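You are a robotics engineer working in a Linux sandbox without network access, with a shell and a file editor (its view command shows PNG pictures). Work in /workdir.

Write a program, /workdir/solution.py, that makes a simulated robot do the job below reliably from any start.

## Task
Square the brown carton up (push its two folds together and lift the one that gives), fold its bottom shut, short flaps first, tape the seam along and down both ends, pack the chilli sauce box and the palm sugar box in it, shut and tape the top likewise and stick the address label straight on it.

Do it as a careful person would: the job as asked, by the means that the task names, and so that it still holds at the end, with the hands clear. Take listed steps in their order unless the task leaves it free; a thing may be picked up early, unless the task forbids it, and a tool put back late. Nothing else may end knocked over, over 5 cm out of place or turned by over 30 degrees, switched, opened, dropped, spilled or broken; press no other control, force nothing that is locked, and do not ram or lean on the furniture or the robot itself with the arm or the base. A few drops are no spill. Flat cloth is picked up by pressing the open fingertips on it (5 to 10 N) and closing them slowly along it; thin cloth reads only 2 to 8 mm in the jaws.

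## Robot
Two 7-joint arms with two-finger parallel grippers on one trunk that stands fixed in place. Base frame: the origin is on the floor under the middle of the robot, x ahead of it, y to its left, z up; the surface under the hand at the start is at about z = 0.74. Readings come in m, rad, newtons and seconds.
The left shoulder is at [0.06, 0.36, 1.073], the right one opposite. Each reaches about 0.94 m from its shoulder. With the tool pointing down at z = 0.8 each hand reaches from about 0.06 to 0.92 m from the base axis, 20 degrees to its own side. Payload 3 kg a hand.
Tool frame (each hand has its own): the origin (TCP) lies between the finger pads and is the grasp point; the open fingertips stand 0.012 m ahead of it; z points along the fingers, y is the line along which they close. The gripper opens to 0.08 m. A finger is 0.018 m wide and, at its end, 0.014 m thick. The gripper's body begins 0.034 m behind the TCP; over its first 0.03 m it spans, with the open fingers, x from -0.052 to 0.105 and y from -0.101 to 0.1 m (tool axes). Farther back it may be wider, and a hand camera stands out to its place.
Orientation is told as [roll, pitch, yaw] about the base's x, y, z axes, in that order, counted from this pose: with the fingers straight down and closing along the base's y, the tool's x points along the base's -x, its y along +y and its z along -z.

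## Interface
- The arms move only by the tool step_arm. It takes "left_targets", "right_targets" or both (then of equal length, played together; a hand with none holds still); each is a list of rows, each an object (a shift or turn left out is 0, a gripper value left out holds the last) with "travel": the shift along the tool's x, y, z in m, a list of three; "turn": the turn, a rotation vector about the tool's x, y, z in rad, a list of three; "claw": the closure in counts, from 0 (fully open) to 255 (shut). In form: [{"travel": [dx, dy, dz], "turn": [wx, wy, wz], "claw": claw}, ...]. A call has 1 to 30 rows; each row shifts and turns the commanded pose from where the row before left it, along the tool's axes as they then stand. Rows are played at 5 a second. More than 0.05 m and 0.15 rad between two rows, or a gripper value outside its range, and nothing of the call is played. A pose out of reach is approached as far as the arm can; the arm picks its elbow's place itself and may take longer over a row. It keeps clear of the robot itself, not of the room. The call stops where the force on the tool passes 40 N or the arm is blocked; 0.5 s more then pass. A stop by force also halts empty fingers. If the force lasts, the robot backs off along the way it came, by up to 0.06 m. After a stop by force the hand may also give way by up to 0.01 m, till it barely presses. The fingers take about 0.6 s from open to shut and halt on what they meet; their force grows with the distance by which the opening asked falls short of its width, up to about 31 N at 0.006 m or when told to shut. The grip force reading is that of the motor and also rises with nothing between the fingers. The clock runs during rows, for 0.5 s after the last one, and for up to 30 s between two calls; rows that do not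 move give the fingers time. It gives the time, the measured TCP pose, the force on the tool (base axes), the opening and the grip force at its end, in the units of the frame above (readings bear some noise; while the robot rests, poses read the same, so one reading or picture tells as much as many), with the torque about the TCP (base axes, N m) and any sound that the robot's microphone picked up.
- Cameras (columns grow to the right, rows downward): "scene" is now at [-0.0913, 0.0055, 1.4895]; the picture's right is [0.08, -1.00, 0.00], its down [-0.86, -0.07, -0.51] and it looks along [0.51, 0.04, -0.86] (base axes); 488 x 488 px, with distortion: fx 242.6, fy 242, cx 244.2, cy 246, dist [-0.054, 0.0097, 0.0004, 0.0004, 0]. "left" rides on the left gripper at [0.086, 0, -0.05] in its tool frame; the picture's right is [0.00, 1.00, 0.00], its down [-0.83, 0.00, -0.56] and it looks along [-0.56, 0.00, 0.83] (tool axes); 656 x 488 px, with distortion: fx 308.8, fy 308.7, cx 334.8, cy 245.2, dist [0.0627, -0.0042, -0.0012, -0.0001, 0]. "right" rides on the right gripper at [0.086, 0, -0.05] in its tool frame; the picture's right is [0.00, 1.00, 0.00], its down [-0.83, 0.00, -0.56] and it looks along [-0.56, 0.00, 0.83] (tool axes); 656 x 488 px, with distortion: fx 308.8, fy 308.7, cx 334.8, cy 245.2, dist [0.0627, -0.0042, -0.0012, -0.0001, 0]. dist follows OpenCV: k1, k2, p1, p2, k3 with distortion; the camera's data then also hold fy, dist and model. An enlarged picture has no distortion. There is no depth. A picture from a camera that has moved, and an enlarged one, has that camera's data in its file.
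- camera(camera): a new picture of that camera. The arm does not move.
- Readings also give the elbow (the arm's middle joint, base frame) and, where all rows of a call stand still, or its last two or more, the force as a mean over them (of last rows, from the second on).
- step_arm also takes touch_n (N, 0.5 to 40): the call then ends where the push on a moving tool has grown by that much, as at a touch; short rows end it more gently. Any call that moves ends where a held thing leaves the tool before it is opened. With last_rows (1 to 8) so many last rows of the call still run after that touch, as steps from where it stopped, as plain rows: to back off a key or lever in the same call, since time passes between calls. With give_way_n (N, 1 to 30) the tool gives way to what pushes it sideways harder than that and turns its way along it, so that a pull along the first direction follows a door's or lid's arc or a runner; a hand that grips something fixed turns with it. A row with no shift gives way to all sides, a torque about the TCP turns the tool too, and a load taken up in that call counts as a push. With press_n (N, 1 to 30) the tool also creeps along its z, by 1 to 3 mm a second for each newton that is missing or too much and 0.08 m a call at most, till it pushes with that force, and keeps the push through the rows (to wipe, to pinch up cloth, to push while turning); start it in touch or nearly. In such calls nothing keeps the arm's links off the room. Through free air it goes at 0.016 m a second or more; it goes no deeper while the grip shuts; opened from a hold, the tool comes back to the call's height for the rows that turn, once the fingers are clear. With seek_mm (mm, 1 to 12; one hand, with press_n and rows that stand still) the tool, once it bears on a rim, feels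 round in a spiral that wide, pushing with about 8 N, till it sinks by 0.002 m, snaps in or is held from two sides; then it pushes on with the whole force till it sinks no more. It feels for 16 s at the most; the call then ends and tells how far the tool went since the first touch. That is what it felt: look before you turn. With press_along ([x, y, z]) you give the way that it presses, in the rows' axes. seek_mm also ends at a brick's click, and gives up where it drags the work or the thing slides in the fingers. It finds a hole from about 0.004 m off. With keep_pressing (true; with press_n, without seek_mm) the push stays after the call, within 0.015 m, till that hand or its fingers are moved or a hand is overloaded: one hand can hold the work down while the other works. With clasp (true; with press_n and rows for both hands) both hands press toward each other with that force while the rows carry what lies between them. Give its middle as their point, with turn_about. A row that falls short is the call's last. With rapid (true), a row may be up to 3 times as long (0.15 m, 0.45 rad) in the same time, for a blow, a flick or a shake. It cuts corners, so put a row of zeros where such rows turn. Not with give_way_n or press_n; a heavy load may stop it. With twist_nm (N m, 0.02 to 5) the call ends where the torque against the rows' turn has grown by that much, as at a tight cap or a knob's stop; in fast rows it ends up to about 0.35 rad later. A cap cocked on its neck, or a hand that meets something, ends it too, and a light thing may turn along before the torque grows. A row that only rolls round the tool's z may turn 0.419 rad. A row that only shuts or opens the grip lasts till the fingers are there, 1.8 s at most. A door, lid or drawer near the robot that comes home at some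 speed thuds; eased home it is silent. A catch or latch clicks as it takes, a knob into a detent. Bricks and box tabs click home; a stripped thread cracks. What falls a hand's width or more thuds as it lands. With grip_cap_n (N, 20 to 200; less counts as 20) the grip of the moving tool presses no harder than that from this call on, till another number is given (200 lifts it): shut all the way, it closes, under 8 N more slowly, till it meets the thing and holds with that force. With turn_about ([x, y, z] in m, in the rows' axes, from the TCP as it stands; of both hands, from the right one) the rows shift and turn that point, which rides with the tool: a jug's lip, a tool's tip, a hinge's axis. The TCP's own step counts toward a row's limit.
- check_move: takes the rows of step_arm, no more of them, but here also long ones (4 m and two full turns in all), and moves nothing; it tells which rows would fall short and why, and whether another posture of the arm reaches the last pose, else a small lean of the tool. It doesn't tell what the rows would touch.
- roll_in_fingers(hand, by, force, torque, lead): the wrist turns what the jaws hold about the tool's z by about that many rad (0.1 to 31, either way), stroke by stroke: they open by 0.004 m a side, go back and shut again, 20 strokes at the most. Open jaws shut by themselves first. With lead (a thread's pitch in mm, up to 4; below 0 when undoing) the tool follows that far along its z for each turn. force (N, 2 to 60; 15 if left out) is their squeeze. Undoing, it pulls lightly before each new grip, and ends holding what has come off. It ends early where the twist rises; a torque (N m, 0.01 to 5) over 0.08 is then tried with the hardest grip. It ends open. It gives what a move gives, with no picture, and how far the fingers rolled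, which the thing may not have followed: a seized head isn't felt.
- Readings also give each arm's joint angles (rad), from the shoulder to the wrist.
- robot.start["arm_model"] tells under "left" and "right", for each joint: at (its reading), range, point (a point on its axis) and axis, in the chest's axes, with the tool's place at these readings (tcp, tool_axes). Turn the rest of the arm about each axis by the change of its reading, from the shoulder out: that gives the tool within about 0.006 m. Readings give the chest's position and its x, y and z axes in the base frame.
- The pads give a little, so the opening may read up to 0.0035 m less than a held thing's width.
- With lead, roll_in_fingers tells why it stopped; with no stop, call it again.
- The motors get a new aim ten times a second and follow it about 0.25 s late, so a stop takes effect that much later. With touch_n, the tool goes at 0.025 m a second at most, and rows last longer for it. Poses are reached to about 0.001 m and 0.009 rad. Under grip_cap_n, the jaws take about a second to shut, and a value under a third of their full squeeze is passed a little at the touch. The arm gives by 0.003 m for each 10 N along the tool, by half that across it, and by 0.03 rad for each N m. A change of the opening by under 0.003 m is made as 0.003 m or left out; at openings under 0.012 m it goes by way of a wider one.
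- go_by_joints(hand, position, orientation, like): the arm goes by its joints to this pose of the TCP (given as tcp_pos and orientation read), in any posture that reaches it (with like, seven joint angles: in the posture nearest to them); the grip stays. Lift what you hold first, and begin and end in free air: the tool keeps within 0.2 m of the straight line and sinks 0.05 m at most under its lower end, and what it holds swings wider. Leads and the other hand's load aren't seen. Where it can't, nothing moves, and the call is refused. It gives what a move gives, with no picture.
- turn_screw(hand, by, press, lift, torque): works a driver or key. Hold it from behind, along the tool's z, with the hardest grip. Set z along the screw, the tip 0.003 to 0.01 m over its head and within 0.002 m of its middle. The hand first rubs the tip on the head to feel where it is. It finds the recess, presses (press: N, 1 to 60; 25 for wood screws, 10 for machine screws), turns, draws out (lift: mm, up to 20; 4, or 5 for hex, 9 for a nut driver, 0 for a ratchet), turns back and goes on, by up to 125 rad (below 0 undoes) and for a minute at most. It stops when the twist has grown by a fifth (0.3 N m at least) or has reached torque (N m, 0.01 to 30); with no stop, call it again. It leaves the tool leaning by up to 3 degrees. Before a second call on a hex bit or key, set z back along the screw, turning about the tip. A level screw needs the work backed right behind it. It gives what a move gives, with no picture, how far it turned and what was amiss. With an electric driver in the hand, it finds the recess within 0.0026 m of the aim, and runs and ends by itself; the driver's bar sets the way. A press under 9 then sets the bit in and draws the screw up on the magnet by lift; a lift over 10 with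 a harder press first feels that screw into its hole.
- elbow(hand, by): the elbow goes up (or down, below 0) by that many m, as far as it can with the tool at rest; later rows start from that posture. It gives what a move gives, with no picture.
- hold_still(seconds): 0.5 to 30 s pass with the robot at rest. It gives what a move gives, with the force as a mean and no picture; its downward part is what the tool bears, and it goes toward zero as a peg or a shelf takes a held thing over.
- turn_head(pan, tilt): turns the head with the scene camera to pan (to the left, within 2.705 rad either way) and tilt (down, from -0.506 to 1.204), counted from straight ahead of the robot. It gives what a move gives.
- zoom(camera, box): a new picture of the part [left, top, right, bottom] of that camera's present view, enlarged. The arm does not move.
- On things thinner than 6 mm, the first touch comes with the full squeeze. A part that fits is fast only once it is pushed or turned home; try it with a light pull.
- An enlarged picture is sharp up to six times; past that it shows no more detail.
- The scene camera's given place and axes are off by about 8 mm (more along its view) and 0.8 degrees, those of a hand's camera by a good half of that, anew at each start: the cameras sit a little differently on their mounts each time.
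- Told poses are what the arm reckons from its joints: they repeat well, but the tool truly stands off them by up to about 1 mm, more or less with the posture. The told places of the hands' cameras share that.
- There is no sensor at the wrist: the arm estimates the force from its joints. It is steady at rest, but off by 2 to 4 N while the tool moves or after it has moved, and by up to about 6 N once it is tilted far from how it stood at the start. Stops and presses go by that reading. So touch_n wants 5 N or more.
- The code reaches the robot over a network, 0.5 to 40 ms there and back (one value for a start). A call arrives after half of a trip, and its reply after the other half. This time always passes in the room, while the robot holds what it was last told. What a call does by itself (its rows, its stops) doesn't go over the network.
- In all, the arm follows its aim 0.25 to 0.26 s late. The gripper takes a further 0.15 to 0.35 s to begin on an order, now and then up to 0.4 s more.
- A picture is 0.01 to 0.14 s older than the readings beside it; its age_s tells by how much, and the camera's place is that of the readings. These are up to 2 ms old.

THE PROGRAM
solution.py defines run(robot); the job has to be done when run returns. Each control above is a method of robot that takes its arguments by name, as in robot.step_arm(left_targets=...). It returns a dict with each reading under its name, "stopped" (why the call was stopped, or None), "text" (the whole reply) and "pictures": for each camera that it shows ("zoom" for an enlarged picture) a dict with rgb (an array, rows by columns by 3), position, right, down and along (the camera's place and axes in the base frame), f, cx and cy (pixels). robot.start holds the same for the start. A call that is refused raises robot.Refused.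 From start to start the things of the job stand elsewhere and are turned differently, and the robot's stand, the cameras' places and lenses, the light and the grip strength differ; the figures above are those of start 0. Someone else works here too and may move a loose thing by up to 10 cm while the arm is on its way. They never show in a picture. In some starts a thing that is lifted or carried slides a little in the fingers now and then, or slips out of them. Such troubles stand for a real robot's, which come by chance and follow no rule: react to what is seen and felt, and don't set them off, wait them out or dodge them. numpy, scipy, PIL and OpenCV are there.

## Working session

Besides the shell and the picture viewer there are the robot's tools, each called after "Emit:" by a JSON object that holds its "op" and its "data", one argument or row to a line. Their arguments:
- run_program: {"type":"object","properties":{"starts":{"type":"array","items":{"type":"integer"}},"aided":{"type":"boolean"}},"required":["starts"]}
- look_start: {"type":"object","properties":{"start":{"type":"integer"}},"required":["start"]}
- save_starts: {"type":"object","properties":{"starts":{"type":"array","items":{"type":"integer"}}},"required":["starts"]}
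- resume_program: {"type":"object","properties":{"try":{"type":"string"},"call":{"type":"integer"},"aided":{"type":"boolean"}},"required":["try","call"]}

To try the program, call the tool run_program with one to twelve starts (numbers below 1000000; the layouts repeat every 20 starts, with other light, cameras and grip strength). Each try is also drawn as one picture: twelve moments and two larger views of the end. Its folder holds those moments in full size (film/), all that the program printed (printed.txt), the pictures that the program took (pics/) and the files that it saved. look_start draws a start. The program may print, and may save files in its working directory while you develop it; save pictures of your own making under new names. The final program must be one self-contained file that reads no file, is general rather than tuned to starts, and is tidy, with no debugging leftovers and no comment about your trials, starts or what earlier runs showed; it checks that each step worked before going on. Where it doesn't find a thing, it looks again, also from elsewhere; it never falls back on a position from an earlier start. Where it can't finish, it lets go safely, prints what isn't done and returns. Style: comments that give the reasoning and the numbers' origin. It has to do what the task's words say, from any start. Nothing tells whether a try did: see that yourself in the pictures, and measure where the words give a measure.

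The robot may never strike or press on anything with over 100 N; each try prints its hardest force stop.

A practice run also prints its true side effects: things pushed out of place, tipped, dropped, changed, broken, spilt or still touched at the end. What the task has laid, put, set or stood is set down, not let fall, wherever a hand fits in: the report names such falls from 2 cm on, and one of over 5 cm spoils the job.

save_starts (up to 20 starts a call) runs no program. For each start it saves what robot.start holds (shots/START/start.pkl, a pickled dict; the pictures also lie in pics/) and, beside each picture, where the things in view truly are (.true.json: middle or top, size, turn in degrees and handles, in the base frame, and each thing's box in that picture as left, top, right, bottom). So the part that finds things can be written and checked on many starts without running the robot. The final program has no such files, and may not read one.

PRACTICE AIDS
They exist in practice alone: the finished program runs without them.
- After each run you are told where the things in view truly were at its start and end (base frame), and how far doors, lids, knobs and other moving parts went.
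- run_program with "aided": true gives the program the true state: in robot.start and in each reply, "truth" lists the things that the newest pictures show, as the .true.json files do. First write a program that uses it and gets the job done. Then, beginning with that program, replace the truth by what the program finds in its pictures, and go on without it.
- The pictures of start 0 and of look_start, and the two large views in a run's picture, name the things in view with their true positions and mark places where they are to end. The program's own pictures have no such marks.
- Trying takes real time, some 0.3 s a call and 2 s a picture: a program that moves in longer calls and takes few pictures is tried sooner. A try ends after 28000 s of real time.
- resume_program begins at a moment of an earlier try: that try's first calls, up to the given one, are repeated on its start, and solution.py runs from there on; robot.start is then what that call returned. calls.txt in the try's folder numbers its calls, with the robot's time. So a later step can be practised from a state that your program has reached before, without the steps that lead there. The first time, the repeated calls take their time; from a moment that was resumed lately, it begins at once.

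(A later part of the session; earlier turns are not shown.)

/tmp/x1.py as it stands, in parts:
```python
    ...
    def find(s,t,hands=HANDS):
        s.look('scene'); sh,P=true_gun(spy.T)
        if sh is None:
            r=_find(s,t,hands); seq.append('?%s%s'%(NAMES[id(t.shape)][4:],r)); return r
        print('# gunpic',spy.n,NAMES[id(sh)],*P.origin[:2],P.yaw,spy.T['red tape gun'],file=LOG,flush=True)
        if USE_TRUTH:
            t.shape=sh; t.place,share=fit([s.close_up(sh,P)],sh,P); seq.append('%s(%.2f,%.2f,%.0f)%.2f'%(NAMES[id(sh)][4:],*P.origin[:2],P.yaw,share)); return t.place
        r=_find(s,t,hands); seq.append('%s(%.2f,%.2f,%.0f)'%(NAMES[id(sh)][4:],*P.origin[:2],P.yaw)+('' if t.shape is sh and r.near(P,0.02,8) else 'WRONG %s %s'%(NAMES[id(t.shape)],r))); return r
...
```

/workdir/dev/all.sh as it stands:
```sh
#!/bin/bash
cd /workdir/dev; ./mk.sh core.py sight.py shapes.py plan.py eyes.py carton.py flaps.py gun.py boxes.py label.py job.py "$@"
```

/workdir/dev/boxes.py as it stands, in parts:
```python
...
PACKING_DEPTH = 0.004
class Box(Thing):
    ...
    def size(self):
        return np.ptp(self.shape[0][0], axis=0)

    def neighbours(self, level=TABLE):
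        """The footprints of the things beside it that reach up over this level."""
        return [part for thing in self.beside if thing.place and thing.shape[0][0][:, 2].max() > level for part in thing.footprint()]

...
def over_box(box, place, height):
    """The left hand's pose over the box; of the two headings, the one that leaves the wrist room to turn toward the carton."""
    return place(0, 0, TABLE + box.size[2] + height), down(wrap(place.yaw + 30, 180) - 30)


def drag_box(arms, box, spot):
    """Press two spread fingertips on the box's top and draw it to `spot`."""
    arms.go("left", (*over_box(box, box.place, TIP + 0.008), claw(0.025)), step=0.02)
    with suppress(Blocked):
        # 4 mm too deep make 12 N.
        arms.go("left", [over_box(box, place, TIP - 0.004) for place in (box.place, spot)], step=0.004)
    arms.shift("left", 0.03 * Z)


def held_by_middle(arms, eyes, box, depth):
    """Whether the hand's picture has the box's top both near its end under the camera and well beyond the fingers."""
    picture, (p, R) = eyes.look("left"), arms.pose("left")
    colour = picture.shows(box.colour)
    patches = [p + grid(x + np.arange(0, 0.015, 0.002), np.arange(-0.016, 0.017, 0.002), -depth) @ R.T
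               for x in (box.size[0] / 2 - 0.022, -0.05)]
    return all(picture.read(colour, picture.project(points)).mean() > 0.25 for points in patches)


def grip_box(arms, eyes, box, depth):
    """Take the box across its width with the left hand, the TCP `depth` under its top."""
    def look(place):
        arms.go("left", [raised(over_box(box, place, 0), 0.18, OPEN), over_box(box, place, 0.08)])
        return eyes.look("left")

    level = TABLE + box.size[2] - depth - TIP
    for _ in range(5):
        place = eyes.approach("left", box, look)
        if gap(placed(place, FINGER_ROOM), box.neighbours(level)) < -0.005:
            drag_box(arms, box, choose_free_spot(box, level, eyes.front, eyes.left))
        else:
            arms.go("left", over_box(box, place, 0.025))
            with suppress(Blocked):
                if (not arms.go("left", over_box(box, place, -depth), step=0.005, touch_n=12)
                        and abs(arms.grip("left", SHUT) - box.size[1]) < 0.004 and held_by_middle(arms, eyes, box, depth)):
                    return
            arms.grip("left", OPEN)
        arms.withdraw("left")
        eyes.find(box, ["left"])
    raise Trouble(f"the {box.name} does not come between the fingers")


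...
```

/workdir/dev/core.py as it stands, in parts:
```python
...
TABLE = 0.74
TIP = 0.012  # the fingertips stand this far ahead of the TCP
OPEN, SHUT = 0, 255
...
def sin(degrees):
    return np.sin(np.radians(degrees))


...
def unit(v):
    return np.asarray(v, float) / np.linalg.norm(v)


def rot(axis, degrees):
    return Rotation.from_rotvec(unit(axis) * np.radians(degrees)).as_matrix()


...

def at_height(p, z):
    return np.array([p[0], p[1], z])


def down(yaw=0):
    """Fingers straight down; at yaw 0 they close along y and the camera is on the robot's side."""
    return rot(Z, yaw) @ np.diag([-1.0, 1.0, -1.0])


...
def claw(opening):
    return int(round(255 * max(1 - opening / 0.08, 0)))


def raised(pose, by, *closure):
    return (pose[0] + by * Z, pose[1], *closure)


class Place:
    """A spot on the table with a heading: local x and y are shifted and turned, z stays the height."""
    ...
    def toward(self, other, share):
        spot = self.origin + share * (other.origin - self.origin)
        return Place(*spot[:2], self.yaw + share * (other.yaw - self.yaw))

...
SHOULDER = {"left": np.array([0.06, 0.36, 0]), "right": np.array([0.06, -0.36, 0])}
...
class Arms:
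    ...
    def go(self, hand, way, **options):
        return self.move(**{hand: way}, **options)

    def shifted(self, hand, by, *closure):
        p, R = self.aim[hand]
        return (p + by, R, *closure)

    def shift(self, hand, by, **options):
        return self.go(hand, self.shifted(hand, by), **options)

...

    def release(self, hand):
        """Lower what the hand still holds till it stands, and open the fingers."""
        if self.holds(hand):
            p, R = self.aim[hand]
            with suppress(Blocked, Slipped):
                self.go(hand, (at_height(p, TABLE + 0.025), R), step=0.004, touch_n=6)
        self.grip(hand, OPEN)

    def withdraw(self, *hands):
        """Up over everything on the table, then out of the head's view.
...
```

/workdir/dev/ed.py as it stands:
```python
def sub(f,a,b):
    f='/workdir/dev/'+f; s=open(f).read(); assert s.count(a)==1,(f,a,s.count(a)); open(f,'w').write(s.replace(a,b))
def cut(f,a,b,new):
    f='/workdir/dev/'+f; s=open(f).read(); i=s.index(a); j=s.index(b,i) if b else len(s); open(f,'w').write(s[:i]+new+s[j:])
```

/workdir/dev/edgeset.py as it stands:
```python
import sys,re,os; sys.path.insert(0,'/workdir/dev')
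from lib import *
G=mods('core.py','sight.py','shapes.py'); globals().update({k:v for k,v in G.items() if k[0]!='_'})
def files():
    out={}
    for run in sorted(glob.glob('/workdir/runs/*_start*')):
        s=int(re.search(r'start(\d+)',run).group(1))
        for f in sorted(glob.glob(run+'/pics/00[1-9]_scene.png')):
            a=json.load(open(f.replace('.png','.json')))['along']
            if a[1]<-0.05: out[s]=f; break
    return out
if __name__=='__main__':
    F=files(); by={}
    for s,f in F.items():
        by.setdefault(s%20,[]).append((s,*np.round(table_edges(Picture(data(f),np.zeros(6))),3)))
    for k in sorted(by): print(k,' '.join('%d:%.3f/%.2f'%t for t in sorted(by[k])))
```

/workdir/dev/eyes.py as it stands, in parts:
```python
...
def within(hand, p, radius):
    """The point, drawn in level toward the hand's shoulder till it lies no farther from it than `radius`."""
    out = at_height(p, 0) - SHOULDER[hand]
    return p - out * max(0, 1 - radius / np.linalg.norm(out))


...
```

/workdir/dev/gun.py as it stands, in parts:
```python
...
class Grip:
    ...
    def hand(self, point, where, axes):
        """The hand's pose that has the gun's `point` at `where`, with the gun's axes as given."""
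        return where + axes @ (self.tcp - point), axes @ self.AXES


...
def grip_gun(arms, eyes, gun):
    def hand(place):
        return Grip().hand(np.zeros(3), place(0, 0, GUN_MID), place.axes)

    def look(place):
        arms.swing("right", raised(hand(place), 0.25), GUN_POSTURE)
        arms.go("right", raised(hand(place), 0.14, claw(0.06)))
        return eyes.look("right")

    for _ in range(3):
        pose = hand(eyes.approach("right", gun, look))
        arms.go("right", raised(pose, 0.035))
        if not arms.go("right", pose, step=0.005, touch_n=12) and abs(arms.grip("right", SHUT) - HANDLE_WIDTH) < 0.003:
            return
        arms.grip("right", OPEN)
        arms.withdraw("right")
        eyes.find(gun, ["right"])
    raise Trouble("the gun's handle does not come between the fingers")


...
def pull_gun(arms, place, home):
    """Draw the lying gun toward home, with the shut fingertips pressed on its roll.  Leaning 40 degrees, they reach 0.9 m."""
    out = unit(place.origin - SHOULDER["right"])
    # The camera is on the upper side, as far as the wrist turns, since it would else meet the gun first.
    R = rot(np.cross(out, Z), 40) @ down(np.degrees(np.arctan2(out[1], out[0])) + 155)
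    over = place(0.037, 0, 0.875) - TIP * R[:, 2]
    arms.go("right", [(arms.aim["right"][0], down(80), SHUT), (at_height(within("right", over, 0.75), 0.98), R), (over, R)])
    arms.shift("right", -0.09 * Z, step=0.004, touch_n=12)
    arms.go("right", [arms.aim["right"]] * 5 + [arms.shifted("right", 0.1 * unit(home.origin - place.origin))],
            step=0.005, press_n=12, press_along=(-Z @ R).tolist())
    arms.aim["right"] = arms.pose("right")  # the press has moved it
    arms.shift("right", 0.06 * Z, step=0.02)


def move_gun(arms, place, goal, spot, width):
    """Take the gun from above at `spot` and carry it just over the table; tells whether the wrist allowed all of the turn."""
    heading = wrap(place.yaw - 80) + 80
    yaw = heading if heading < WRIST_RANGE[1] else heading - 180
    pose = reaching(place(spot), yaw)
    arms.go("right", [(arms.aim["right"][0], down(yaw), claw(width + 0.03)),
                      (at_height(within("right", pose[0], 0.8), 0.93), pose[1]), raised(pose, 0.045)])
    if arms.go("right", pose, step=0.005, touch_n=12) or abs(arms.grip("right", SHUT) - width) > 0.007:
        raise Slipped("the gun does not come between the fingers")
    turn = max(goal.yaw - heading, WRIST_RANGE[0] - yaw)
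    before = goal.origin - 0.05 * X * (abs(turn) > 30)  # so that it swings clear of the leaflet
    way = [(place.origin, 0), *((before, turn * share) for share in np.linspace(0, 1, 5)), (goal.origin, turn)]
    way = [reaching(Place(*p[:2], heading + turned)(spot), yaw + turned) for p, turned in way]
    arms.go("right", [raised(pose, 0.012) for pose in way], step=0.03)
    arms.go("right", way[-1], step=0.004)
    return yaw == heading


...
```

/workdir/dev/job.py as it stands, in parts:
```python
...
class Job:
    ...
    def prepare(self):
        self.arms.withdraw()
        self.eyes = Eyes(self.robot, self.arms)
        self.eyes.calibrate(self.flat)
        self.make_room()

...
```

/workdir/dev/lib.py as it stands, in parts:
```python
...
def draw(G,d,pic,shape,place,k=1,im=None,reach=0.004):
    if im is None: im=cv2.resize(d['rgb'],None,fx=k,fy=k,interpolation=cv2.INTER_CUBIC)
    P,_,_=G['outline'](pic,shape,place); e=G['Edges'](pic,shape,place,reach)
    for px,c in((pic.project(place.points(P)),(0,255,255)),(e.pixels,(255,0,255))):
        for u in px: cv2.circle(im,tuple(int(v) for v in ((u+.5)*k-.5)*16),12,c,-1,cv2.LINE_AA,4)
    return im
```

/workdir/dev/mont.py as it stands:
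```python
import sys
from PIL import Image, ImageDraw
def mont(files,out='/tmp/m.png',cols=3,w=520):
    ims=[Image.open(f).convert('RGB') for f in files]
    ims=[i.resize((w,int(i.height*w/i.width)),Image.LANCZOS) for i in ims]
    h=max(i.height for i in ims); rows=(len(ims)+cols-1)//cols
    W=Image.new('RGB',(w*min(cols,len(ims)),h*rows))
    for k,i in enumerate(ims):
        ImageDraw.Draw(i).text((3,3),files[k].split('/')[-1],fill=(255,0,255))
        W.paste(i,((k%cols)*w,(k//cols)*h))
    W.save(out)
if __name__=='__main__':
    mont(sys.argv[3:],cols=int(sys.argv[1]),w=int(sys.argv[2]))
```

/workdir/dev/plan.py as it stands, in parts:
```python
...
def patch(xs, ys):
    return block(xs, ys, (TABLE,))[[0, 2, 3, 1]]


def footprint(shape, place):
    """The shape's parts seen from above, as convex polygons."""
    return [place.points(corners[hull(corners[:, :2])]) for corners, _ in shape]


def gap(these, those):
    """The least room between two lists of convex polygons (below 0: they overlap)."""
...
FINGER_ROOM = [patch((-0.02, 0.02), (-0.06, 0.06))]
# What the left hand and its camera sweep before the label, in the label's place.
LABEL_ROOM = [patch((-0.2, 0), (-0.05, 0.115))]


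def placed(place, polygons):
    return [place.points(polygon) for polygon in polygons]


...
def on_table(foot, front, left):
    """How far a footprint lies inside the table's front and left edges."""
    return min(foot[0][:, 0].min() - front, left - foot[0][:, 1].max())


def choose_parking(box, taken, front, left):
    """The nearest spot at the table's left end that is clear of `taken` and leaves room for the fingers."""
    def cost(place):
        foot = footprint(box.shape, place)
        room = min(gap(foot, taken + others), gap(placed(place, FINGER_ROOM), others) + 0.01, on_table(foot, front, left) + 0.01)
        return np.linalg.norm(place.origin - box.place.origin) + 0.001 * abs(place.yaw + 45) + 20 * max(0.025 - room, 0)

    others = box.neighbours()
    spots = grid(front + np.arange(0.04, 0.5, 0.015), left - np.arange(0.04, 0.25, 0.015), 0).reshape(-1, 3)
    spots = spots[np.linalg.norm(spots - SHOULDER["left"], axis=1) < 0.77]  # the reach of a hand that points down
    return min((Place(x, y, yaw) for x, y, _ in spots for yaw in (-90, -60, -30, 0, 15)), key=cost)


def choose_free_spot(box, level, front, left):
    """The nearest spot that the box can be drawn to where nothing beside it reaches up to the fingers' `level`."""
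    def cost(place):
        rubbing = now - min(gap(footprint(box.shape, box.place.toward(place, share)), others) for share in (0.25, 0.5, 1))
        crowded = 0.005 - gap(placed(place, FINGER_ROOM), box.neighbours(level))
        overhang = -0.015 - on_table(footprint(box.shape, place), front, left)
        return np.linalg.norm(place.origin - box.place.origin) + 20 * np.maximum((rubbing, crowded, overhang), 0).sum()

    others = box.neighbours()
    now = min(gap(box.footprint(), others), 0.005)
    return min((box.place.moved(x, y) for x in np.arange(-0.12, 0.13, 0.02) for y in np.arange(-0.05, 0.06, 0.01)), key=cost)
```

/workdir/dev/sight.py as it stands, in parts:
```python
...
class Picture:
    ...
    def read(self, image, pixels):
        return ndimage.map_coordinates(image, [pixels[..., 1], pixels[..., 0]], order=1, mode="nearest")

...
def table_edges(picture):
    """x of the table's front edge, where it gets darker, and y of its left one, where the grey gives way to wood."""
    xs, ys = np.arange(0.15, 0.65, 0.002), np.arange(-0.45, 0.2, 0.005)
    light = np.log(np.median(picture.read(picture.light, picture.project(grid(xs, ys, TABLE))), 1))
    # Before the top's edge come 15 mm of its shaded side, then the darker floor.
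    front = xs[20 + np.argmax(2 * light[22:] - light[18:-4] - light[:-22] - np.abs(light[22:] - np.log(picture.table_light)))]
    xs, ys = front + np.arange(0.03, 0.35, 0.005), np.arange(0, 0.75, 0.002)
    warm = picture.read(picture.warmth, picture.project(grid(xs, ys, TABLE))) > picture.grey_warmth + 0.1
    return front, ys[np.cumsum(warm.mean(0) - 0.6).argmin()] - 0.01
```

```bash
cd /workdir/dev && cat ed.py && cp sight.py old/sight_b.py && cp boxes.py old/boxes_b.py && cp plan.py old/plan_b.py && python3 - <<'E'
from ed import *
sub('sight.py','''    # Before the top's edge come 15 mm of its shaded side, then the darker floor.
    front = xs[20 + np.argmax(2 * light[22:] - light[18:-4] - light[:-22] - np.abs(light[22:] - np.log(picture.table_light)))]
''','''    # Before the top's edge come 15 mm of its shaded side, then the darker floor.  The nearest such step up to about
    # the table's light is the edge; a shadow across the table makes another one behind it.
    step = 2 * light[22:] - light[18:-4] - light[:-22] - np.abs(light[22:] - np.log(picture.table_light))
    first = np.argmax(step >= min(step.max(), 0.1))
    front = xs[20 + first + step[first:first + 20].argmax()]
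''')
sub('plan.py','''def placed(place, polygons):''','''BOX_REACH = 0.77  # from the shoulder: so far out, a hand that points down still lifts a box over the carton


def stretch(place):
    return np.linalg.norm(place.origin - SHOULDER["left"])


def placed(place, polygons):''')
sub('plan.py','''LABEL_ROOM = [patch((-0.2, 0), (-0.05, 0.115))]


BOX_REACH''','''LABEL_ROOM = [patch((-0.2, 0), (-0.05, 0.115))]
BOX_REACH''')
sub('plan.py','''    spots = spots[np.linalg.norm(spots - SHOULDER["left"], axis=1) < 0.77]  # the reach of a hand that points down
    return min((Place(x, y, yaw) for x, y, _ in spots for yaw in (-90, -60, -30, 0, 15)), key=cost)''',
'''    return min((Place(x, y, yaw) for x, y, _ in spots if stretch(Place(x, y)) < BOX_REACH for yaw in (-90, -60, -30, 0, 15)), key=cost)''')
sub('plan.py','''    """The nearest spot that the box can be drawn to where nothing beside it reaches up to the fingers' `level`."""''',
'''    """The nearest spot in reach that the box can be drawn to, where nothing beside it comes up to the fingers' `level`."""''')
sub('plan.py','''        return np.linalg.norm(place.origin - box.place.origin) + 20 * np.maximum((rubbing, crowded, overhang), 0).sum()''',
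'''        beyond = stretch(place) + 0.01 - BOX_REACH
        return np.linalg.norm(place.origin - box.place.origin) + 20 * np.maximum((rubbing, crowded, overhang, beyond), 0).sum()''')
sub('plan.py','''for x in np.arange(-0.12, 0.13, 0.02) for y in np.arange(-0.05, 0.06, 0.01))''','''for x in np.arange(-0.14, 0.15, 0.02) for y in np.arange(-0.12, 0.13, 0.01))''')
sub('boxes.py','''    arms.go("left", (*over_box(box, box.place, TIP + 0.008), claw(0.025)), step=0.02)
    with suppress(Blocked):
        # 4 mm too deep make 12 N.
        arms.go("left", [over_box(box, place, TIP - 0.004) for place in (box.place, spot)], step=0.004)
''','''    def hand(place, height):
        out = place.origin - SHOULDER["left"]
        lean = np.clip(300 * (stretch(place) - BOX_REACH), 0, 30)  # each degree adds 3 mm to the arm's reach
        R = rot(np.cross(out, Z), lean) @ down(np.degrees(np.arctan2(out[1], out[0])))
        return place(0, 0, TABLE + box.size[2] + height + 0.009 * sin(lean)) - TIP * R[:, 2], R  # a finger is 18 mm wide

    arms.go("left", [(*hand(box.place, height), claw(0.025)) for height in (0.04, 0.008)], step=0.02)
    with suppress(Blocked):
        # 4 mm too deep make 12 N.
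        arms.go("left", [hand(box.place.toward(spot, share), -0.004) for share in (0, 0.25, 0.5, 0.75, 1)], step=0.004)
''')
sub('boxes.py','''        arms.go("left", [raised(over_box(box, place, 0), 0.18, OPEN), over_box(box, place, 0.08)])
''','''        p, R = over_box(box, place, 0.08)
        pose = within("left", p, BOX_REACH), R
        arms.go("left", [raised(pose, 0.1, OPEN), pose])
''')
sub('boxes.py','''        if gap(placed(place, FINGER_ROOM), box.neighbours(level)) < -0.005:''','''        if gap(placed(place, FINGER_ROOM), box.neighbours(level)) < -0.005 or stretch(place) > BOX_REACH + 0.01:''')
E
python3 edgeset.py > /tmp/new.txt; grep -E '^(7|2|4|10) ' /tmp/new.txt
cat > xfar.py <<'E'
LAST=0
def extra(job,spy):
    a=job.arms; job.prepare(); e=job.eyes
    for box in (job.chilli,job.sugar):
      for k in range(2):
        e.find(box); others=box.neighbours()
        spots=[Place(x,y,box.place.yaw) for x in np.arange(0.7,0.95,0.01) for y in np.arange(0.0,e.left-0.03,0.02)]
        def cost(P):
            rub=min(gap(footprint(box.shape,box.place.toward(P,s)),others) for s in (0.2,0.4,0.6,0.8,1))
            return abs(stretch(P)-(0.87,0.83)[k])+20*max(0.003-rub,0)+20*max(footprint(box.shape,P)[0][:,0].max()-e.front-0.55,0)+20*max(-0.01-on_table(footprint(box.shape,P),e.front,e.left),0)
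        P=min(spots,key=cost)
        p,R=over_box(box,box.place,0.1); a.go('left',[raised((p,R),0.1),(p,R)])
        drag_box(a,box,P); a.withdraw('left'); e.find(box); s0=stretch(box.place); n0=spy.n; P0=box.place
        try:
            grip_box(a,e,box,PACKING_DEPTH); print(box.name,'goal %.3f from %.3f'%(stretch(P),s0),P0,'gripped at %.3f'%stretch(box.place),'calls',spy.n-n0)
            a.shift("left", (1.02 - a.aim["left"][0][2]) * Z, step=0.03)
        except Trouble as t: print(box.name,'from %.3f'%s0,P0,'FAILED',t)
        a.release('left'); a.withdraw('left')
E
./all.sh wrap.py xfar.py
```

```text
def sub(f,a,b):
    f='/workdir/dev/'+f; s=open(f).read(); assert s.count(a)==1,(f,a,s.count(a)); open(f,'w').write(s.replace(a,b))
def cut(f,a,b,new):
    f='/workdir/dev/'+f; s=open(f).read(); i=s.index(a); j=s.index(b,i) if b else len(s); open(f,'w').write(s[:i]+new+s[j:])
2 2:0.466/0.42 302:0.458/0.42 402:0.474/0.42 602:0.456/0.42 802:0.448/0.42 1002:0.444/0.40
4 4:0.420/0.38 24:0.406/0.38 104:0.442/0.39 204:0.408/0.37 404:0.420/0.39 604:0.412/0.36 804:0.442/0.39 904:0.414/0.35 1004:0.418/0.39
7 307:0.360/0.49 407:0.362/0.47 607:0.364/0.46 707:0.372/0.46 807:0.362/0.48 1007:0.348/0.48
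10 10:0.394/0.26 110:0.426/0.29 210:0.396/0.26 310:0.414/0.28 410:0.410/0.28 810:0.430/0.29 910:0.428/0.28
1850 /workdir/solution.py
```

Emit:
{"op": "run_program", "data": {
  "starts": [1015,1007,1006,1002],
  "aided": true
}}

```text
start 1015: the program ran to its end; ended at 311 s after 190 calls; force stops 3, the hardest at 40 N; side effects: none; picture: runs/130_start1015/film.png
truly, at the start (base frame, m): brown carton middle [0.562, -0.206, 0.742], turned -79.0 degrees; chilli sauce box middle [0.552, 0.007, 0.775], turned 30.0 degrees; brown carton inside top [0.518, -0.215, 0.828], turned -79.0 degrees; palm sugar box middle [0.58, 0.244, 0.765], turned -138.0 degrees; address label middle [0.791, 0.052, 0.815], turned -90.0 degrees; brown carton back wall middle [0.596, -0.372, 0.752], turned to 178.0 degrees (shut 90.0, open 0.0); brown carton back bottom flap middle [0.504, -0.391, 0.752], turned to 0.0 degrees (shut 90.0, open 0.0); brown carton back top flap middle [0.688, -0.354, 0.752], turned to 0.0 degrees (shut 90.0, open 0.0); red tape gun middle [0.637, -0.573, 0.769], turned 13.0 degrees; brown carton front bottom flap middle [0.47, -0.224, 0.742], turned to 0.0 degrees (shut 90.0, open 0.0); brown carton left wall middle [0.555, -0.171, 0.749], turned to 2.0 degrees (shut 90.0, open 0.0); brown carton left bottom flap middle [0.467, -0.189, 0.749], turned to 0.0 degrees (shut 90.0, open 0.0); brown carton front top flap middle [0.654, -0.187, 0.742], turned to 0.0 degrees (shut 90.0, open 0.0); label feeder middle [0.817, 0.052, 0.777], turned -90.0 degrees; brown carton left top flap middle [0.643, -0.154, 0.749], turned to 0.0 degrees (shut 90.0, open 0.0); leaflet middle [0.96, -0.333, 0.873], turned -99.0 degrees
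truly, at the end (base frame, m): chilli sauce box middle [0.814, 0.273, 0.775], turned -1.0 degrees; brown carton inside top [0.513, -0.095, 0.828], turned -75.0 degrees; palm sugar box middle [0.677, 0.238, 0.765], turned 150.0 degrees; address label middle [0.791, 0.052, 0.815], turned -90.0 degrees; red tape gun middle [0.637, -0.573, 0.769], turned 13.0 degrees
truly, parts that move: brown carton back wall turns from 90 (shut) to 0 (open) degrees: 178 at the start, 178 to 178 on the way, 178 at the end; brown carton back bottom flap turns from 90 (shut) to 0 (open) degrees: 0 at the start, 0 to 0 on the way, 0 at the end; brown carton back top flap turns from 90 (shut) to 0 (open) degrees: 0 at the start, 0 to 0 on the way, 0 at the end; brown carton front bottom flap turns from 90 (shut) to 0 (open) degrees: 0 at the start, 0 to 0.1 on the way, 0.1 at the end; brown carton left wall turns from 90 (shut) to 0 (open) degrees: 2 at the start, 2 to 2 on the way, 2 at the end; brown carton left bottom flap turns from 90 (shut) to 0 (open) degrees: 0 at the start, 0 to 0.3 on the way, 0.3 at the end; brown carton front top flap turns from 90 (shut) to 0 (open) degrees: 0 at the start, 0 to 0 on the way, 0 at the end; brown carton left top flap turns from 90 (shut) to 0 (open) degrees: 0 at the start, 0 to 0 on the way, 0 at the end
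chilli sauce box goal 0.832 from 0.825 (0.8753, 0.2325, -0.5 deg) gripped at 0.779 calls 16
SPY 116  drag_box:1376 stopped in row 12 (left hand): the force on the tool passed its limit at 40 N (the readings are from after the stop); the commanded pose is now the measured one ['stops so far: 1, the hardest at 40 N']
chilli sauce box goal 0.829 from 0.790 (0.8429, 0.2538, -1.5 deg) gripped at 0.760 calls 16
SPY 146  drag_box:1376 stopped in row 7 (left hand): the force on the tool passed its limit at 40 N (the readings are from after the stop); the commanded pose is now the measured one ['stops so far: 2, the hardest at 40 N']
palm sugar box goal 0.849 from 0.646 (0.6925, 0.2303, -29.3 deg) gripped at 0.628 calls 14
SPY 174  drag_box:1376 stopped in row 5 (left hand): the force on the tool passed its limit at 40 N (the readings are from after the stop); the commanded pose is now the measured one ['stops so far: 3, the hardest at 40 N']
palm sugar box goal 0.752 from 0.630 (0.6786, 0.2386, -27.9 deg) gripped at 0.629 calls 6
done t=311 calls 190 real 281

start 1007: the program ran to its end; ended at 239 s after 163 calls; force stops 4, the hardest at 40 N; side effects: none; picture: runs/130_start1007/film.png
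truly, at the start (base frame, m): brown carton middle [0.541, -0.046, 0.742], turned -89.0 degrees; chilli sauce box middle [0.477, 0.157, 0.775], turned -4.0 degrees; brown carton inside top [0.496, -0.046, 0.828], turned -89.0 degrees; palm sugar box middle [0.494, 0.284, 0.765], turned 49.0 degrees; address label middle [0.669, 0.27, 0.815], turned -125.0 degrees; brown carton back top flap middle [0.637, -0.214, 0.752], turned to 0.0 degrees (shut 90.0, open 0.0); brown carton back wall middle [0.543, -0.216, 0.752], turned to 178.0 degrees (shut 90.0, open 0.0); label feeder middle [0.691, 0.255, 0.777], turned -125.0 degrees; red tape gun middle [0.648, -0.433, 0.769], turned 4.0 degrees; brown carton back bottom flap middle [0.449, -0.217, 0.752], turned to 0.0 degrees (shut 90.0, open 0.0); brown carton front top flap middle [0.634, -0.044, 0.742], turned to 0.0 degrees (shut 90.0, open 0.0); brown carton left top flap middle [0.63, -0.009, 0.749], turned to 0.0 degrees (shut 90.0, open 0.0); brown carton left wall middle [0.54, -0.011, 0.749], turned to 2.0 degrees (shut 90.0, open 0.0); leaflet middle [0.917, -0.047, 0.873], turned -90.0 degrees; brown carton front bottom flap middle [0.447, -0.047, 0.742], turned to 0.0 degrees (shut 90.0, open 0.0); brown carton left bottom flap middle [0.45, -0.012, 0.749], turned to 0.0 degrees (shut 90.0, open 0.0)
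truly, at the end (base frame, m): brown carton middle [0.507, -0.04, 0.742], turned -75.0 degrees; chilli sauce box middle [0.658, 0.416, 0.775], turned 0.0 degrees; brown carton inside top [0.464, -0.052, 0.828], turned -75.0 degrees; palm sugar box middle [0.545, 0.31, 0.8], turned -36.0 degrees; address label middle [0.669, 0.27, 0.815], turned -125.0 degrees; label feeder middle [0.691, 0.255, 0.777], turned -125.0 degrees; red tape gun middle [0.648, -0.433, 0.769], turned 4.0 degrees
truly, parts that move: brown carton back top flap turns from 90 (shut) to 0 (open) degrees: 0 at the start, 0 to 0 on the way, 0 at the end; brown carton back wall turns from 90 (shut) to 0 (open) degrees: 178 at the start, 178 to 178 on the way, 178 at the end; brown carton back bottom flap turns from 90 (shut) to 0 (open) degrees: 0 at the start, 0 to 0 on the way, 0 at the end; brown carton front top flap turns from 90 (shut) to 0 (open) degrees: 0 at the start, 0 to 0 on the way, 0 at the end; brown carton left top flap turns from 90 (shut) to 0 (open) degrees: 0 at the start, 0 to 0 on the way, 0 at the end; brown carton left wall turns from 90 (shut) to 0 (open) degrees: 2 at the start, 2 to 2 on the way, 2 at the end; brown carton front bottom flap turns from 90 (shut) to 0 (open) degrees: 0 at the start, 0 to 0.1 on the way, 0.1 at the end; brown carton left bottom flap turns from 90 (shut) to 0 (open) degrees: 0 at the start, 0 to 0.2 on the way, 0.2 at the end
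SPY 85  drag_box:1376 stopped in row 6 (left hand): the force on the tool passed its limit at 40 N (the readings are from after the stop); the commanded pose is now the measured one ['stops so far: 1, the hardest at 40 N']
chilli sauce box goal 0.772 from 0.592 (0.6496, 0.4157, 0.7 deg) gripped at 0.595 calls 6
SPY 105  drag_box:1376 stopped in row 7 (left hand): the force on the tool passed its limit at 40 N (the readings are from after the stop); the commanded pose is now the measured one ['stops so far: 2, the hardest at 40 N']
chilli sauce box goal 0.772 from 0.597 (0.6545, 0.4164, 0.7 deg) gripped at 0.600 calls 6
SPY 125  drag_box:1376 stopped in row 8 (left hand): the force on the tool passed its limit at 40 N (the readings are from after the stop); the commanded pose is now the measured one ['stops so far: 3, the hardest at 40 N']
palm sugar box goal 0.734 from 0.458 (0.5182, 0.3517, -29.4 deg) gripped at 0.460 calls 6
SPY 145  drag_box:1376 stopped in row 21 (left hand): the force on the tool passed its limit at 40 N (the readings are from after the stop); the commanded pose is now the measured one ['stops so far: 4, the hardest at 40 N']
palm sugar box goal 0.734 from 0.489 (0.5460, 0.3022, -33.6 deg) gripped at 0.491 calls 6
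done t=239 calls 163 real 222

start 1006: the program ran to its end; ended at 288 s after 183 calls; force stops 3, the hardest at 40 N; side effects: none; picture: runs/130_start1006/film.png
truly, at the start (base frame, m): brown carton middle [0.711, -0.214, 0.742], turned -113.0 degrees; chilli sauce box middle [0.718, -0.005, 0.775], turned -163.0 degrees; brown carton inside top [0.67, -0.197, 0.828], turned -113.0 degrees; palm sugar box middle [0.581, 0.215, 0.765], turned 112.0 degrees; address label middle [0.756, 0.176, 0.815], turned -122.0 degrees; brown carton back bottom flap middle [0.558, -0.333, 0.752], turned to 0.0 degrees (shut 90.0, open 0.0); label feeder middle [0.778, 0.162, 0.777], turned -122.0 degrees; brown carton front bottom flap middle [0.625, -0.177, 0.742], turned to 0.0 degrees (shut 90.0, open 0.0); brown carton left bottom flap middle [0.642, -0.146, 0.749], turned to 0.0 degrees (shut 90.0, open 0.0); brown carton back wall middle [0.644, -0.37, 0.752], turned to 178.0 degrees (shut 90.0, open 0.0); brown carton left wall middle [0.725, -0.182, 0.749], turned to 2.0 degrees (shut 90.0, open 0.0); brown carton back top flap middle [0.73, -0.407, 0.752], turned to 0.0 degrees (shut 90.0, open 0.0)
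truly, at the end (base frame, m): chilli sauce box middle [0.821, 0.332, 0.775], turned -178.0 degrees; brown carton inside top [0.565, -0.109, 0.828], turned -70.0 degrees; palm sugar box middle [0.618, 0.29, 0.765], turned 150.0 degrees; address label middle [0.756, 0.176, 0.815], turned -122.0 degrees
truly, parts that move: brown carton back bottom flap turns from 90 (shut) to 0 (open) degrees: 0 at the start, 0 to 0 on the way, 0 at the end; brown carton front bottom flap turns from 90 (shut) to 0 (open) degrees: 0 at the start, 0 to 0.1 on the way, 0.1 at the end; brown carton left bottom flap turns from 90 (shut) to 0 (open) degrees: 0 at the start, 0 to 0.3 on the way, 0.3 at the end; brown carton back wall turns from 90 (shut) to 0 (open) degrees: 178 at the start, 178 to 178 on the way, 178 at the end; brown carton left wall turns from 90 (shut) to 0 (open) degrees: 2 at the start, 2 to 2 on the way, 2 at the end; brown carton back top flap turns from 90 (shut) to 0 (open) degrees: 0 at the start, 0 to 0 on the way, 0 at the end; brown carton right bottom flap turns from 90 (shut) to 0 (open) degrees: -0 at the start, -0 to -0 on the way, 0 at the end; brown carton left top flap turns from 90 (shut) to 0 (open) degrees: 0 at the start, 0 to 0 on the way, 0 at the end
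SPY 95  drag_box:1376 stopped in row 7 (left hand): the force on the tool passed its limit at 40 N (the readings are from after the stop); the commanded pose is now the measured one ['stops so far: 1, the hardest at 40 N']
chilli sauce box goal 0.870 from 0.772 (0.8296, 0.3042, 0.5 deg) gripped at 0.774 calls 6
chilli sauce box goal 0.830 from 0.826 (0.8854, 0.3316, 1.9 deg) gripped at 0.763 calls 16
SPY 147  drag_box:1376 stopped in row 5 (left hand): the force on the tool passed its limit at 40 N (the readings are from after the stop); the commanded pose is now the measured one ['stops so far: 2, the hardest at 40 N']
palm sugar box goal 0.878 from 0.557 (0.6126, 0.2882, -29.5 deg) gripped at 0.560 calls 6
SPY 167  drag_box:1376 stopped in row 6 (left hand): the force on the tool passed its limit at 40 N (the readings are from after the stop); the commanded pose is now the measured one ['stops so far: 3, the hardest at 40 N']
palm sugar box goal 0.643 from 0.559 (0.6147, 0.2880, -29.6 deg) gripped at 0.562 calls 6
done t=288 calls 183 real 265

start 1002: the program ran to its end; ended at 256 s after 164 calls; force stops 4, the hardest at 40 N; side effects: none; picture: runs/130_start1002/film.png
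truly, at the start (base frame, m): brown carton middle [0.577, -0.103, 0.742], turned -88.0 degrees; chilli sauce box middle [0.614, 0.185, 0.775], turned -94.0 degrees; brown carton inside top [0.533, -0.105, 0.828], turned -88.0 degrees; palm sugar box middle [0.521, 0.249, 0.765], turned -85.0 degrees; address label middle [0.79, 0.13, 0.815], turned -110.0 degrees; brown carton back bottom flap middle [0.49, -0.276, 0.752], turned to 0.0 degrees (shut 90.0, open 0.0); brown carton back wall middle [0.583, -0.273, 0.752], turned to 178.0 degrees (shut 90.0, open 0.0); brown carton front bottom flap middle [0.484, -0.106, 0.742], turned to 0.0 degrees (shut 90.0, open 0.0); brown carton left bottom flap middle [0.486, -0.071, 0.749], turned to 0.0 degrees (shut 90.0, open 0.0); brown carton left wall middle [0.576, -0.068, 0.749], turned to 2.0 degrees (shut 90.0, open 0.0); brown carton back top flap middle [0.677, -0.27, 0.752], turned to 0.0 degrees (shut 90.0, open 0.0); brown carton front top flap middle [0.671, -0.1, 0.742], turned to 0.0 degrees (shut 90.0, open 0.0); brown carton left top flap middle [0.666, -0.065, 0.749], turned to 0.0 degrees (shut 90.0, open 0.0); label feeder middle [0.815, 0.122, 0.777], turned -110.0 degrees; red tape gun middle [0.678, -0.517, 0.769], turned 12.0 degrees
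truly, at the end (base frame, m): chilli sauce box middle [0.794, 0.315, 0.775], turned -36.0 degrees; brown carton inside top [0.549, -0.092, 0.828], turned -75.0 degrees; palm sugar box middle [0.57, 0.277, 0.765], turned -14.0 degrees; address label middle [0.79, 0.13, 0.815], turned -110.0 degrees; red tape gun middle [0.678, -0.517, 0.769], turned 12.0 degrees
truly, parts that move: brown carton back bottom flap turns from 90 (shut) to 0 (open) degrees: 0 at the start, 0 to 0 on the way, 0 at the end; brown carton back wall turns from 90 (shut) to 0 (open) degrees: 178 at the start, 178 to 178 on the way, 178 at the end; brown carton front bottom flap turns from 90 (shut) to 0 (open) degrees: 0 at the start, 0 to 0.1 on the way, 0.1 at the end; brown carton left bottom flap turns from 90 (shut) to 0 (open) degrees: 0 at the start, 0 to 0.3 on the way, 0.3 at the end; brown carton left wall turns from 90 (shut) to 0 (open) degrees: 2 at the start, 2 to 2 on the way, 2 at the end; brown carton back top flap turns from 90 (shut) to 0 (open) degrees: 0 at the start, 0 to 0 on the way, 0 at the end; brown carton front top flap turns from 90 (shut) to 0 (open) degrees: 0 at the start, 0 to 0 on the way, 0 at the end; brown carton left top flap turns from 90 (shut) to 0 (open) degrees: 0 at the start, 0 to 0 on the way, 0 at the end
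SPY 84  drag_box:1376 stopped in row 29 (left hand): the force on the tool passed its limit at 40 N (the readings are from after the stop); the commanded pose is now the measured one ['stops so far: 1, the hardest at 40 N']
chilli sauce box goal 0.870 from 0.739 (0.7969, 0.3085, -35.8 deg) gripped at 0.734 calls 6
SPY 106  drag_box:1376 stopped in row 6 (left hand): the force on the tool passed its limit at 40 N (the readings are from after the stop); the commanded pose is now the measured one ['stops so far: 2, the hardest at 40 N']
chilli sauce box goal 0.830 from 0.740 (0.7988, 0.3106, -35.5 deg) gripped at 0.736 calls 6
SPY 126  drag_box:1376 stopped in row 23 (left hand): the force on the tool passed its limit at 40 N (the readings are from after the stop); the commanded pose is now the measured one ['stops so far: 3, the hardest at 40 N']
palm sugar box goal 0.734 from 0.518 (0.5711, 0.2731, -13.5 deg) gripped at 0.515 calls 6
SPY 148  drag_box:1376 stopped in row 6 (left hand): the force on the tool passed its limit at 40 N (the readings are from after the stop); the commanded pose is now the measured one ['stops so far: 4, the hardest at 40 N']
palm sugar box goal 0.845 from 0.521 (0.5742, 0.2743, -13.7 deg) gripped at 0.518 calls 6
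done t=256 calls 164 real 230
```

```bash
cd /workdir/dev && tail -22 ../runs/130_start1007/trace.txt | cut -c1-200; ls ../runs/130_start1007/film; rm -f /tmp/m.png; python3 mont.py 2 600 $(ls ../runs/130_start1007/film/* | tail -2)
```

```text
145 211 step  drag_box:1376 l[0.547 0.296 0.802] F[ 0. -0.  0.] w0.0251 q[ 0.2  0.4 -0.   2.4  0.   0.4 -0. ] stopped in row 21 (left hand): the force on the tool passed its limit at 40 N (the reading
146 212 step  drag_box:1377 l[0.548 0.297 0.832] F[ 1. -0. -1.] w0.0251 q[ 0.2  0.3 -0.1  2.4  0.   0.4 -0. ] 
147 214 step  withdraw:269 l[0.483 0.313 1.119] F[ 2. -1. -2.] w0.0251 q[ 0.2 -0.4 -0.1  2.4 -0.   1.2  0. ] 
148 215 go_b  withdraw:272 l[0.42 0.33 1.11] F[ 2. -1. -1.] w0.0251 q[ 0.  -0.6  0.   2.6  0.   1.2  0.1] 
149 zoom find guesses:722 scene
150 camera guesses pictures:714 scene
151 zoom find guesses:728 scene
# find palm (0.5460, 0.3022, -33.6 deg) err -0.4 -1.2 0.4 1.00
152 218 step grip_box approach:766 l[0.544 0.302 0.869] F[-1. -1. -0.] w0.0800 q[ 0.1  0.2 -0.   2.4  0.   0.5 -0.5] 
153 camera grip_box approach:766 left
# approach palm (0.5471, 0.3025, -33.8 deg) err 0.4 -0.3 0.2 1.00
154 219 step  grip_box:1403 l[0.545 0.303 0.814] F[ 1.  0. -0.] w0.0800 q[ 0.1  0.3 -0.   2.4  0.   0.4 -0.5] 
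155 221 step  grip_box:1405 l[0.545 0.303 0.786] F[ 1. -1.  1.] w0.0800 q[ 0.1  0.4 -0.   2.4  0.   0.3 -0.5] 
156 222 step  grip_box:1406 l[0.545 0.303 0.786] F[-0.  0.  1.] w0.0518 q[ 0.1  0.4 -0.   2.4  0.   0.3 -0.5] 
157 camera grip_box held_by_middle:1382 left
158 224 step  :0 l[0.547 0.303 1.019] F[-0. -2. -6.] w0.0518 q[ 0.1 -0.1  0.   2.3 -0.   0.9 -0.5] 
159 231 step  release:255 l[0.546 0.303 0.899] F[ 1.  0. -3.] w0.0518 q[ 0.1  0.1  0.   2.4 -0.   0.6 -0.5] 
160 234 step  release:255 l[0.546 0.302 0.861] F[-0. -1. -2.] w0.0518 q[ 0.1  0.2  0.   2.4 -0.   0.5 -0.5] stopped in row 12 (left hand): the force on the tool changed by as much as was asked; the co
161 235 step  release:256 l[0.546 0.302 0.861] F[ 0. -1.  1.] w0.0800 q[ 0.1  0.2  0.   2.4 -0.   0.5 -0.5] 
162 237 step  withdraw:269 l[0.483 0.316 1.119] F[ 2. -2. -1.] w0.0800 q[ 0.1 -0.4 -0.   2.4 -0.   1.2 -0.5] 
163 239 go_b  withdraw:272 l[0.42 0.33 1.11] F[ 2. -0.  0.] w0.0800 q[ 0.  -0.6  0.   2.6  0.   1.2  0.1] 
# STEP 0 make room for the carton call 163
00_0s.png
01_13s.png
02_26s.png
03_29s.png
04_48s.png
05_74s.png
06_91s.png
07_111s.png
08_132s.png
09_171s.png
10_203s.png
11_239s.png
```

View /tmp/m.png

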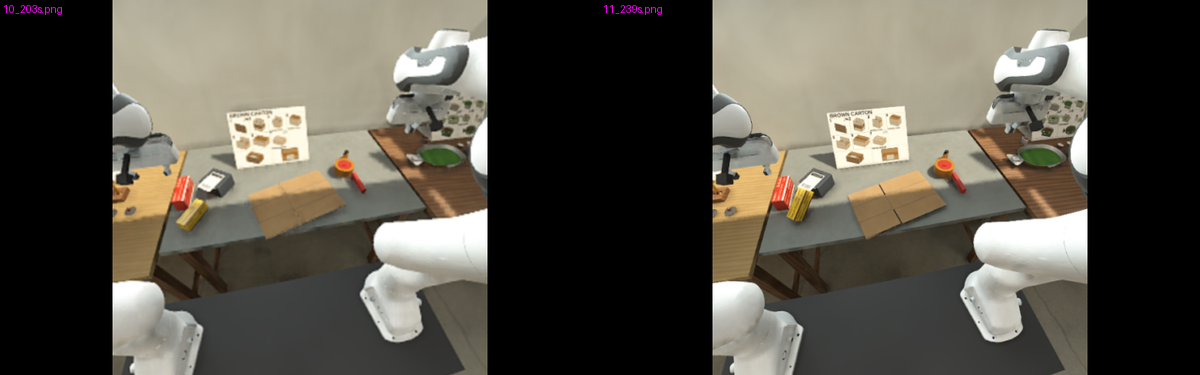

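```bash
cd /workdir/dev && python3 - <<'E'
from ed import *
cut('boxes.py','def drag_box(arms, box, spot):','def held_by_middle','''def drag_box(arms, box, spot):
    """Press two spread fingertips on the box's top and draw it to `spot`."""
    top, R = over_box(box, box.place, 0)
    if stretch(box.place) > BOX_REACH:  # each degree that the hand leans out adds 3 mm to the arm's reach
        out = box.place.origin - SHOULDER["left"]
        R = rot(np.cross(out, Z), min(300 * (stretch(box.place) - BOX_REACH), 30)) @ down(bearing(out))
    pose = top - TIP * R[:, 2], R
    arms.go("left", [raised(pose, 0.04, claw(0.025)), raised(pose, 0.012)], step=0.02)
    arms.draw("left", 0.018, spot.origin - box.place.origin)


''')
cut('gun.py','''    arms.shift("right", -0.09 * Z, step=0.004, touch_n=12)''','def move_gun','''    arms.draw("right", 0.09, 0.1 * unit(home.origin - place.origin))


''')
sub('gun.py','down(np.degrees(np.arctan2(out[1], out[0])) + 155)','down(bearing(out) + 155)')
sub('core.py','''def at_height(p, z):''','''def bearing(v):
    return np.degrees(np.arctan2(v[1], v[0]))


def at_height(p, z):''')
sub('core.py','''    def release(self, hand):''','''    def draw(self, hand, depth, by):
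        """Lower the fingertips onto the thing that lies within `depth` under them, draw it along under a steady press, and rise."""
        with suppress(Blocked):
            self.shift(hand, -depth * Z, step=0.004, touch_n=12)
            self.go(hand, [self.aim[hand]] * 5 + [self.shifted(hand, by)], step=0.005, press_n=12, press_along=(-Z @ self.aim[hand][1]).tolist())
        self.aim[hand] = self.pose(hand)  # the press has moved it
        self.shift(hand, 0.06 * Z, step=0.02)

    def release(self, hand):''')
s=open('xfar.py').read()
s=s.replace("        drag_box(a,box,P); a.withdraw","""        top,R=over_box(box,box.place,0); out=P.origin-SHOULDER['left']; R=rot(np.cross(out,Z),28)@down(bearing(out))
        a.go('left',[(top-TIP*R[:,2]+0.05*Z,R,claw(0.025)),(top-TIP*R[:,2]+0.012*Z,R)]); a.draw('left',0.018,P.origin-box.place.origin); a.withdraw""")
s=s.replace("for box in (job.chilli,job.sugar):","for box in (max((job.chilli,job.sugar),key=lambda b:stretch(b.place)),):").replace("range(2)","range(3)").replace("(0.87,0.83)","(0.875,0.84,0.8)")
open('xfar.py','w').write(s)
E
grep -n "arctan2" *.py | grep -E '^(core|sight|plan|eyes|carton|flaps|gun|boxes|label|job)'; ./all.sh wrap.py xfar.py
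```

```text
carton.py:202:    now = np.degrees(np.arctan2(*(arms.aim["left"][0] - arms.aim["right"][0])[:2]))
core.py:65:    return np.degrees(np.arctan2(v[1], v[0]))
sight.py:57:        hue, (low, high) = np.degrees(np.arctan2(b, a)), HUES[colour]
1855 /workdir/solution.py
```

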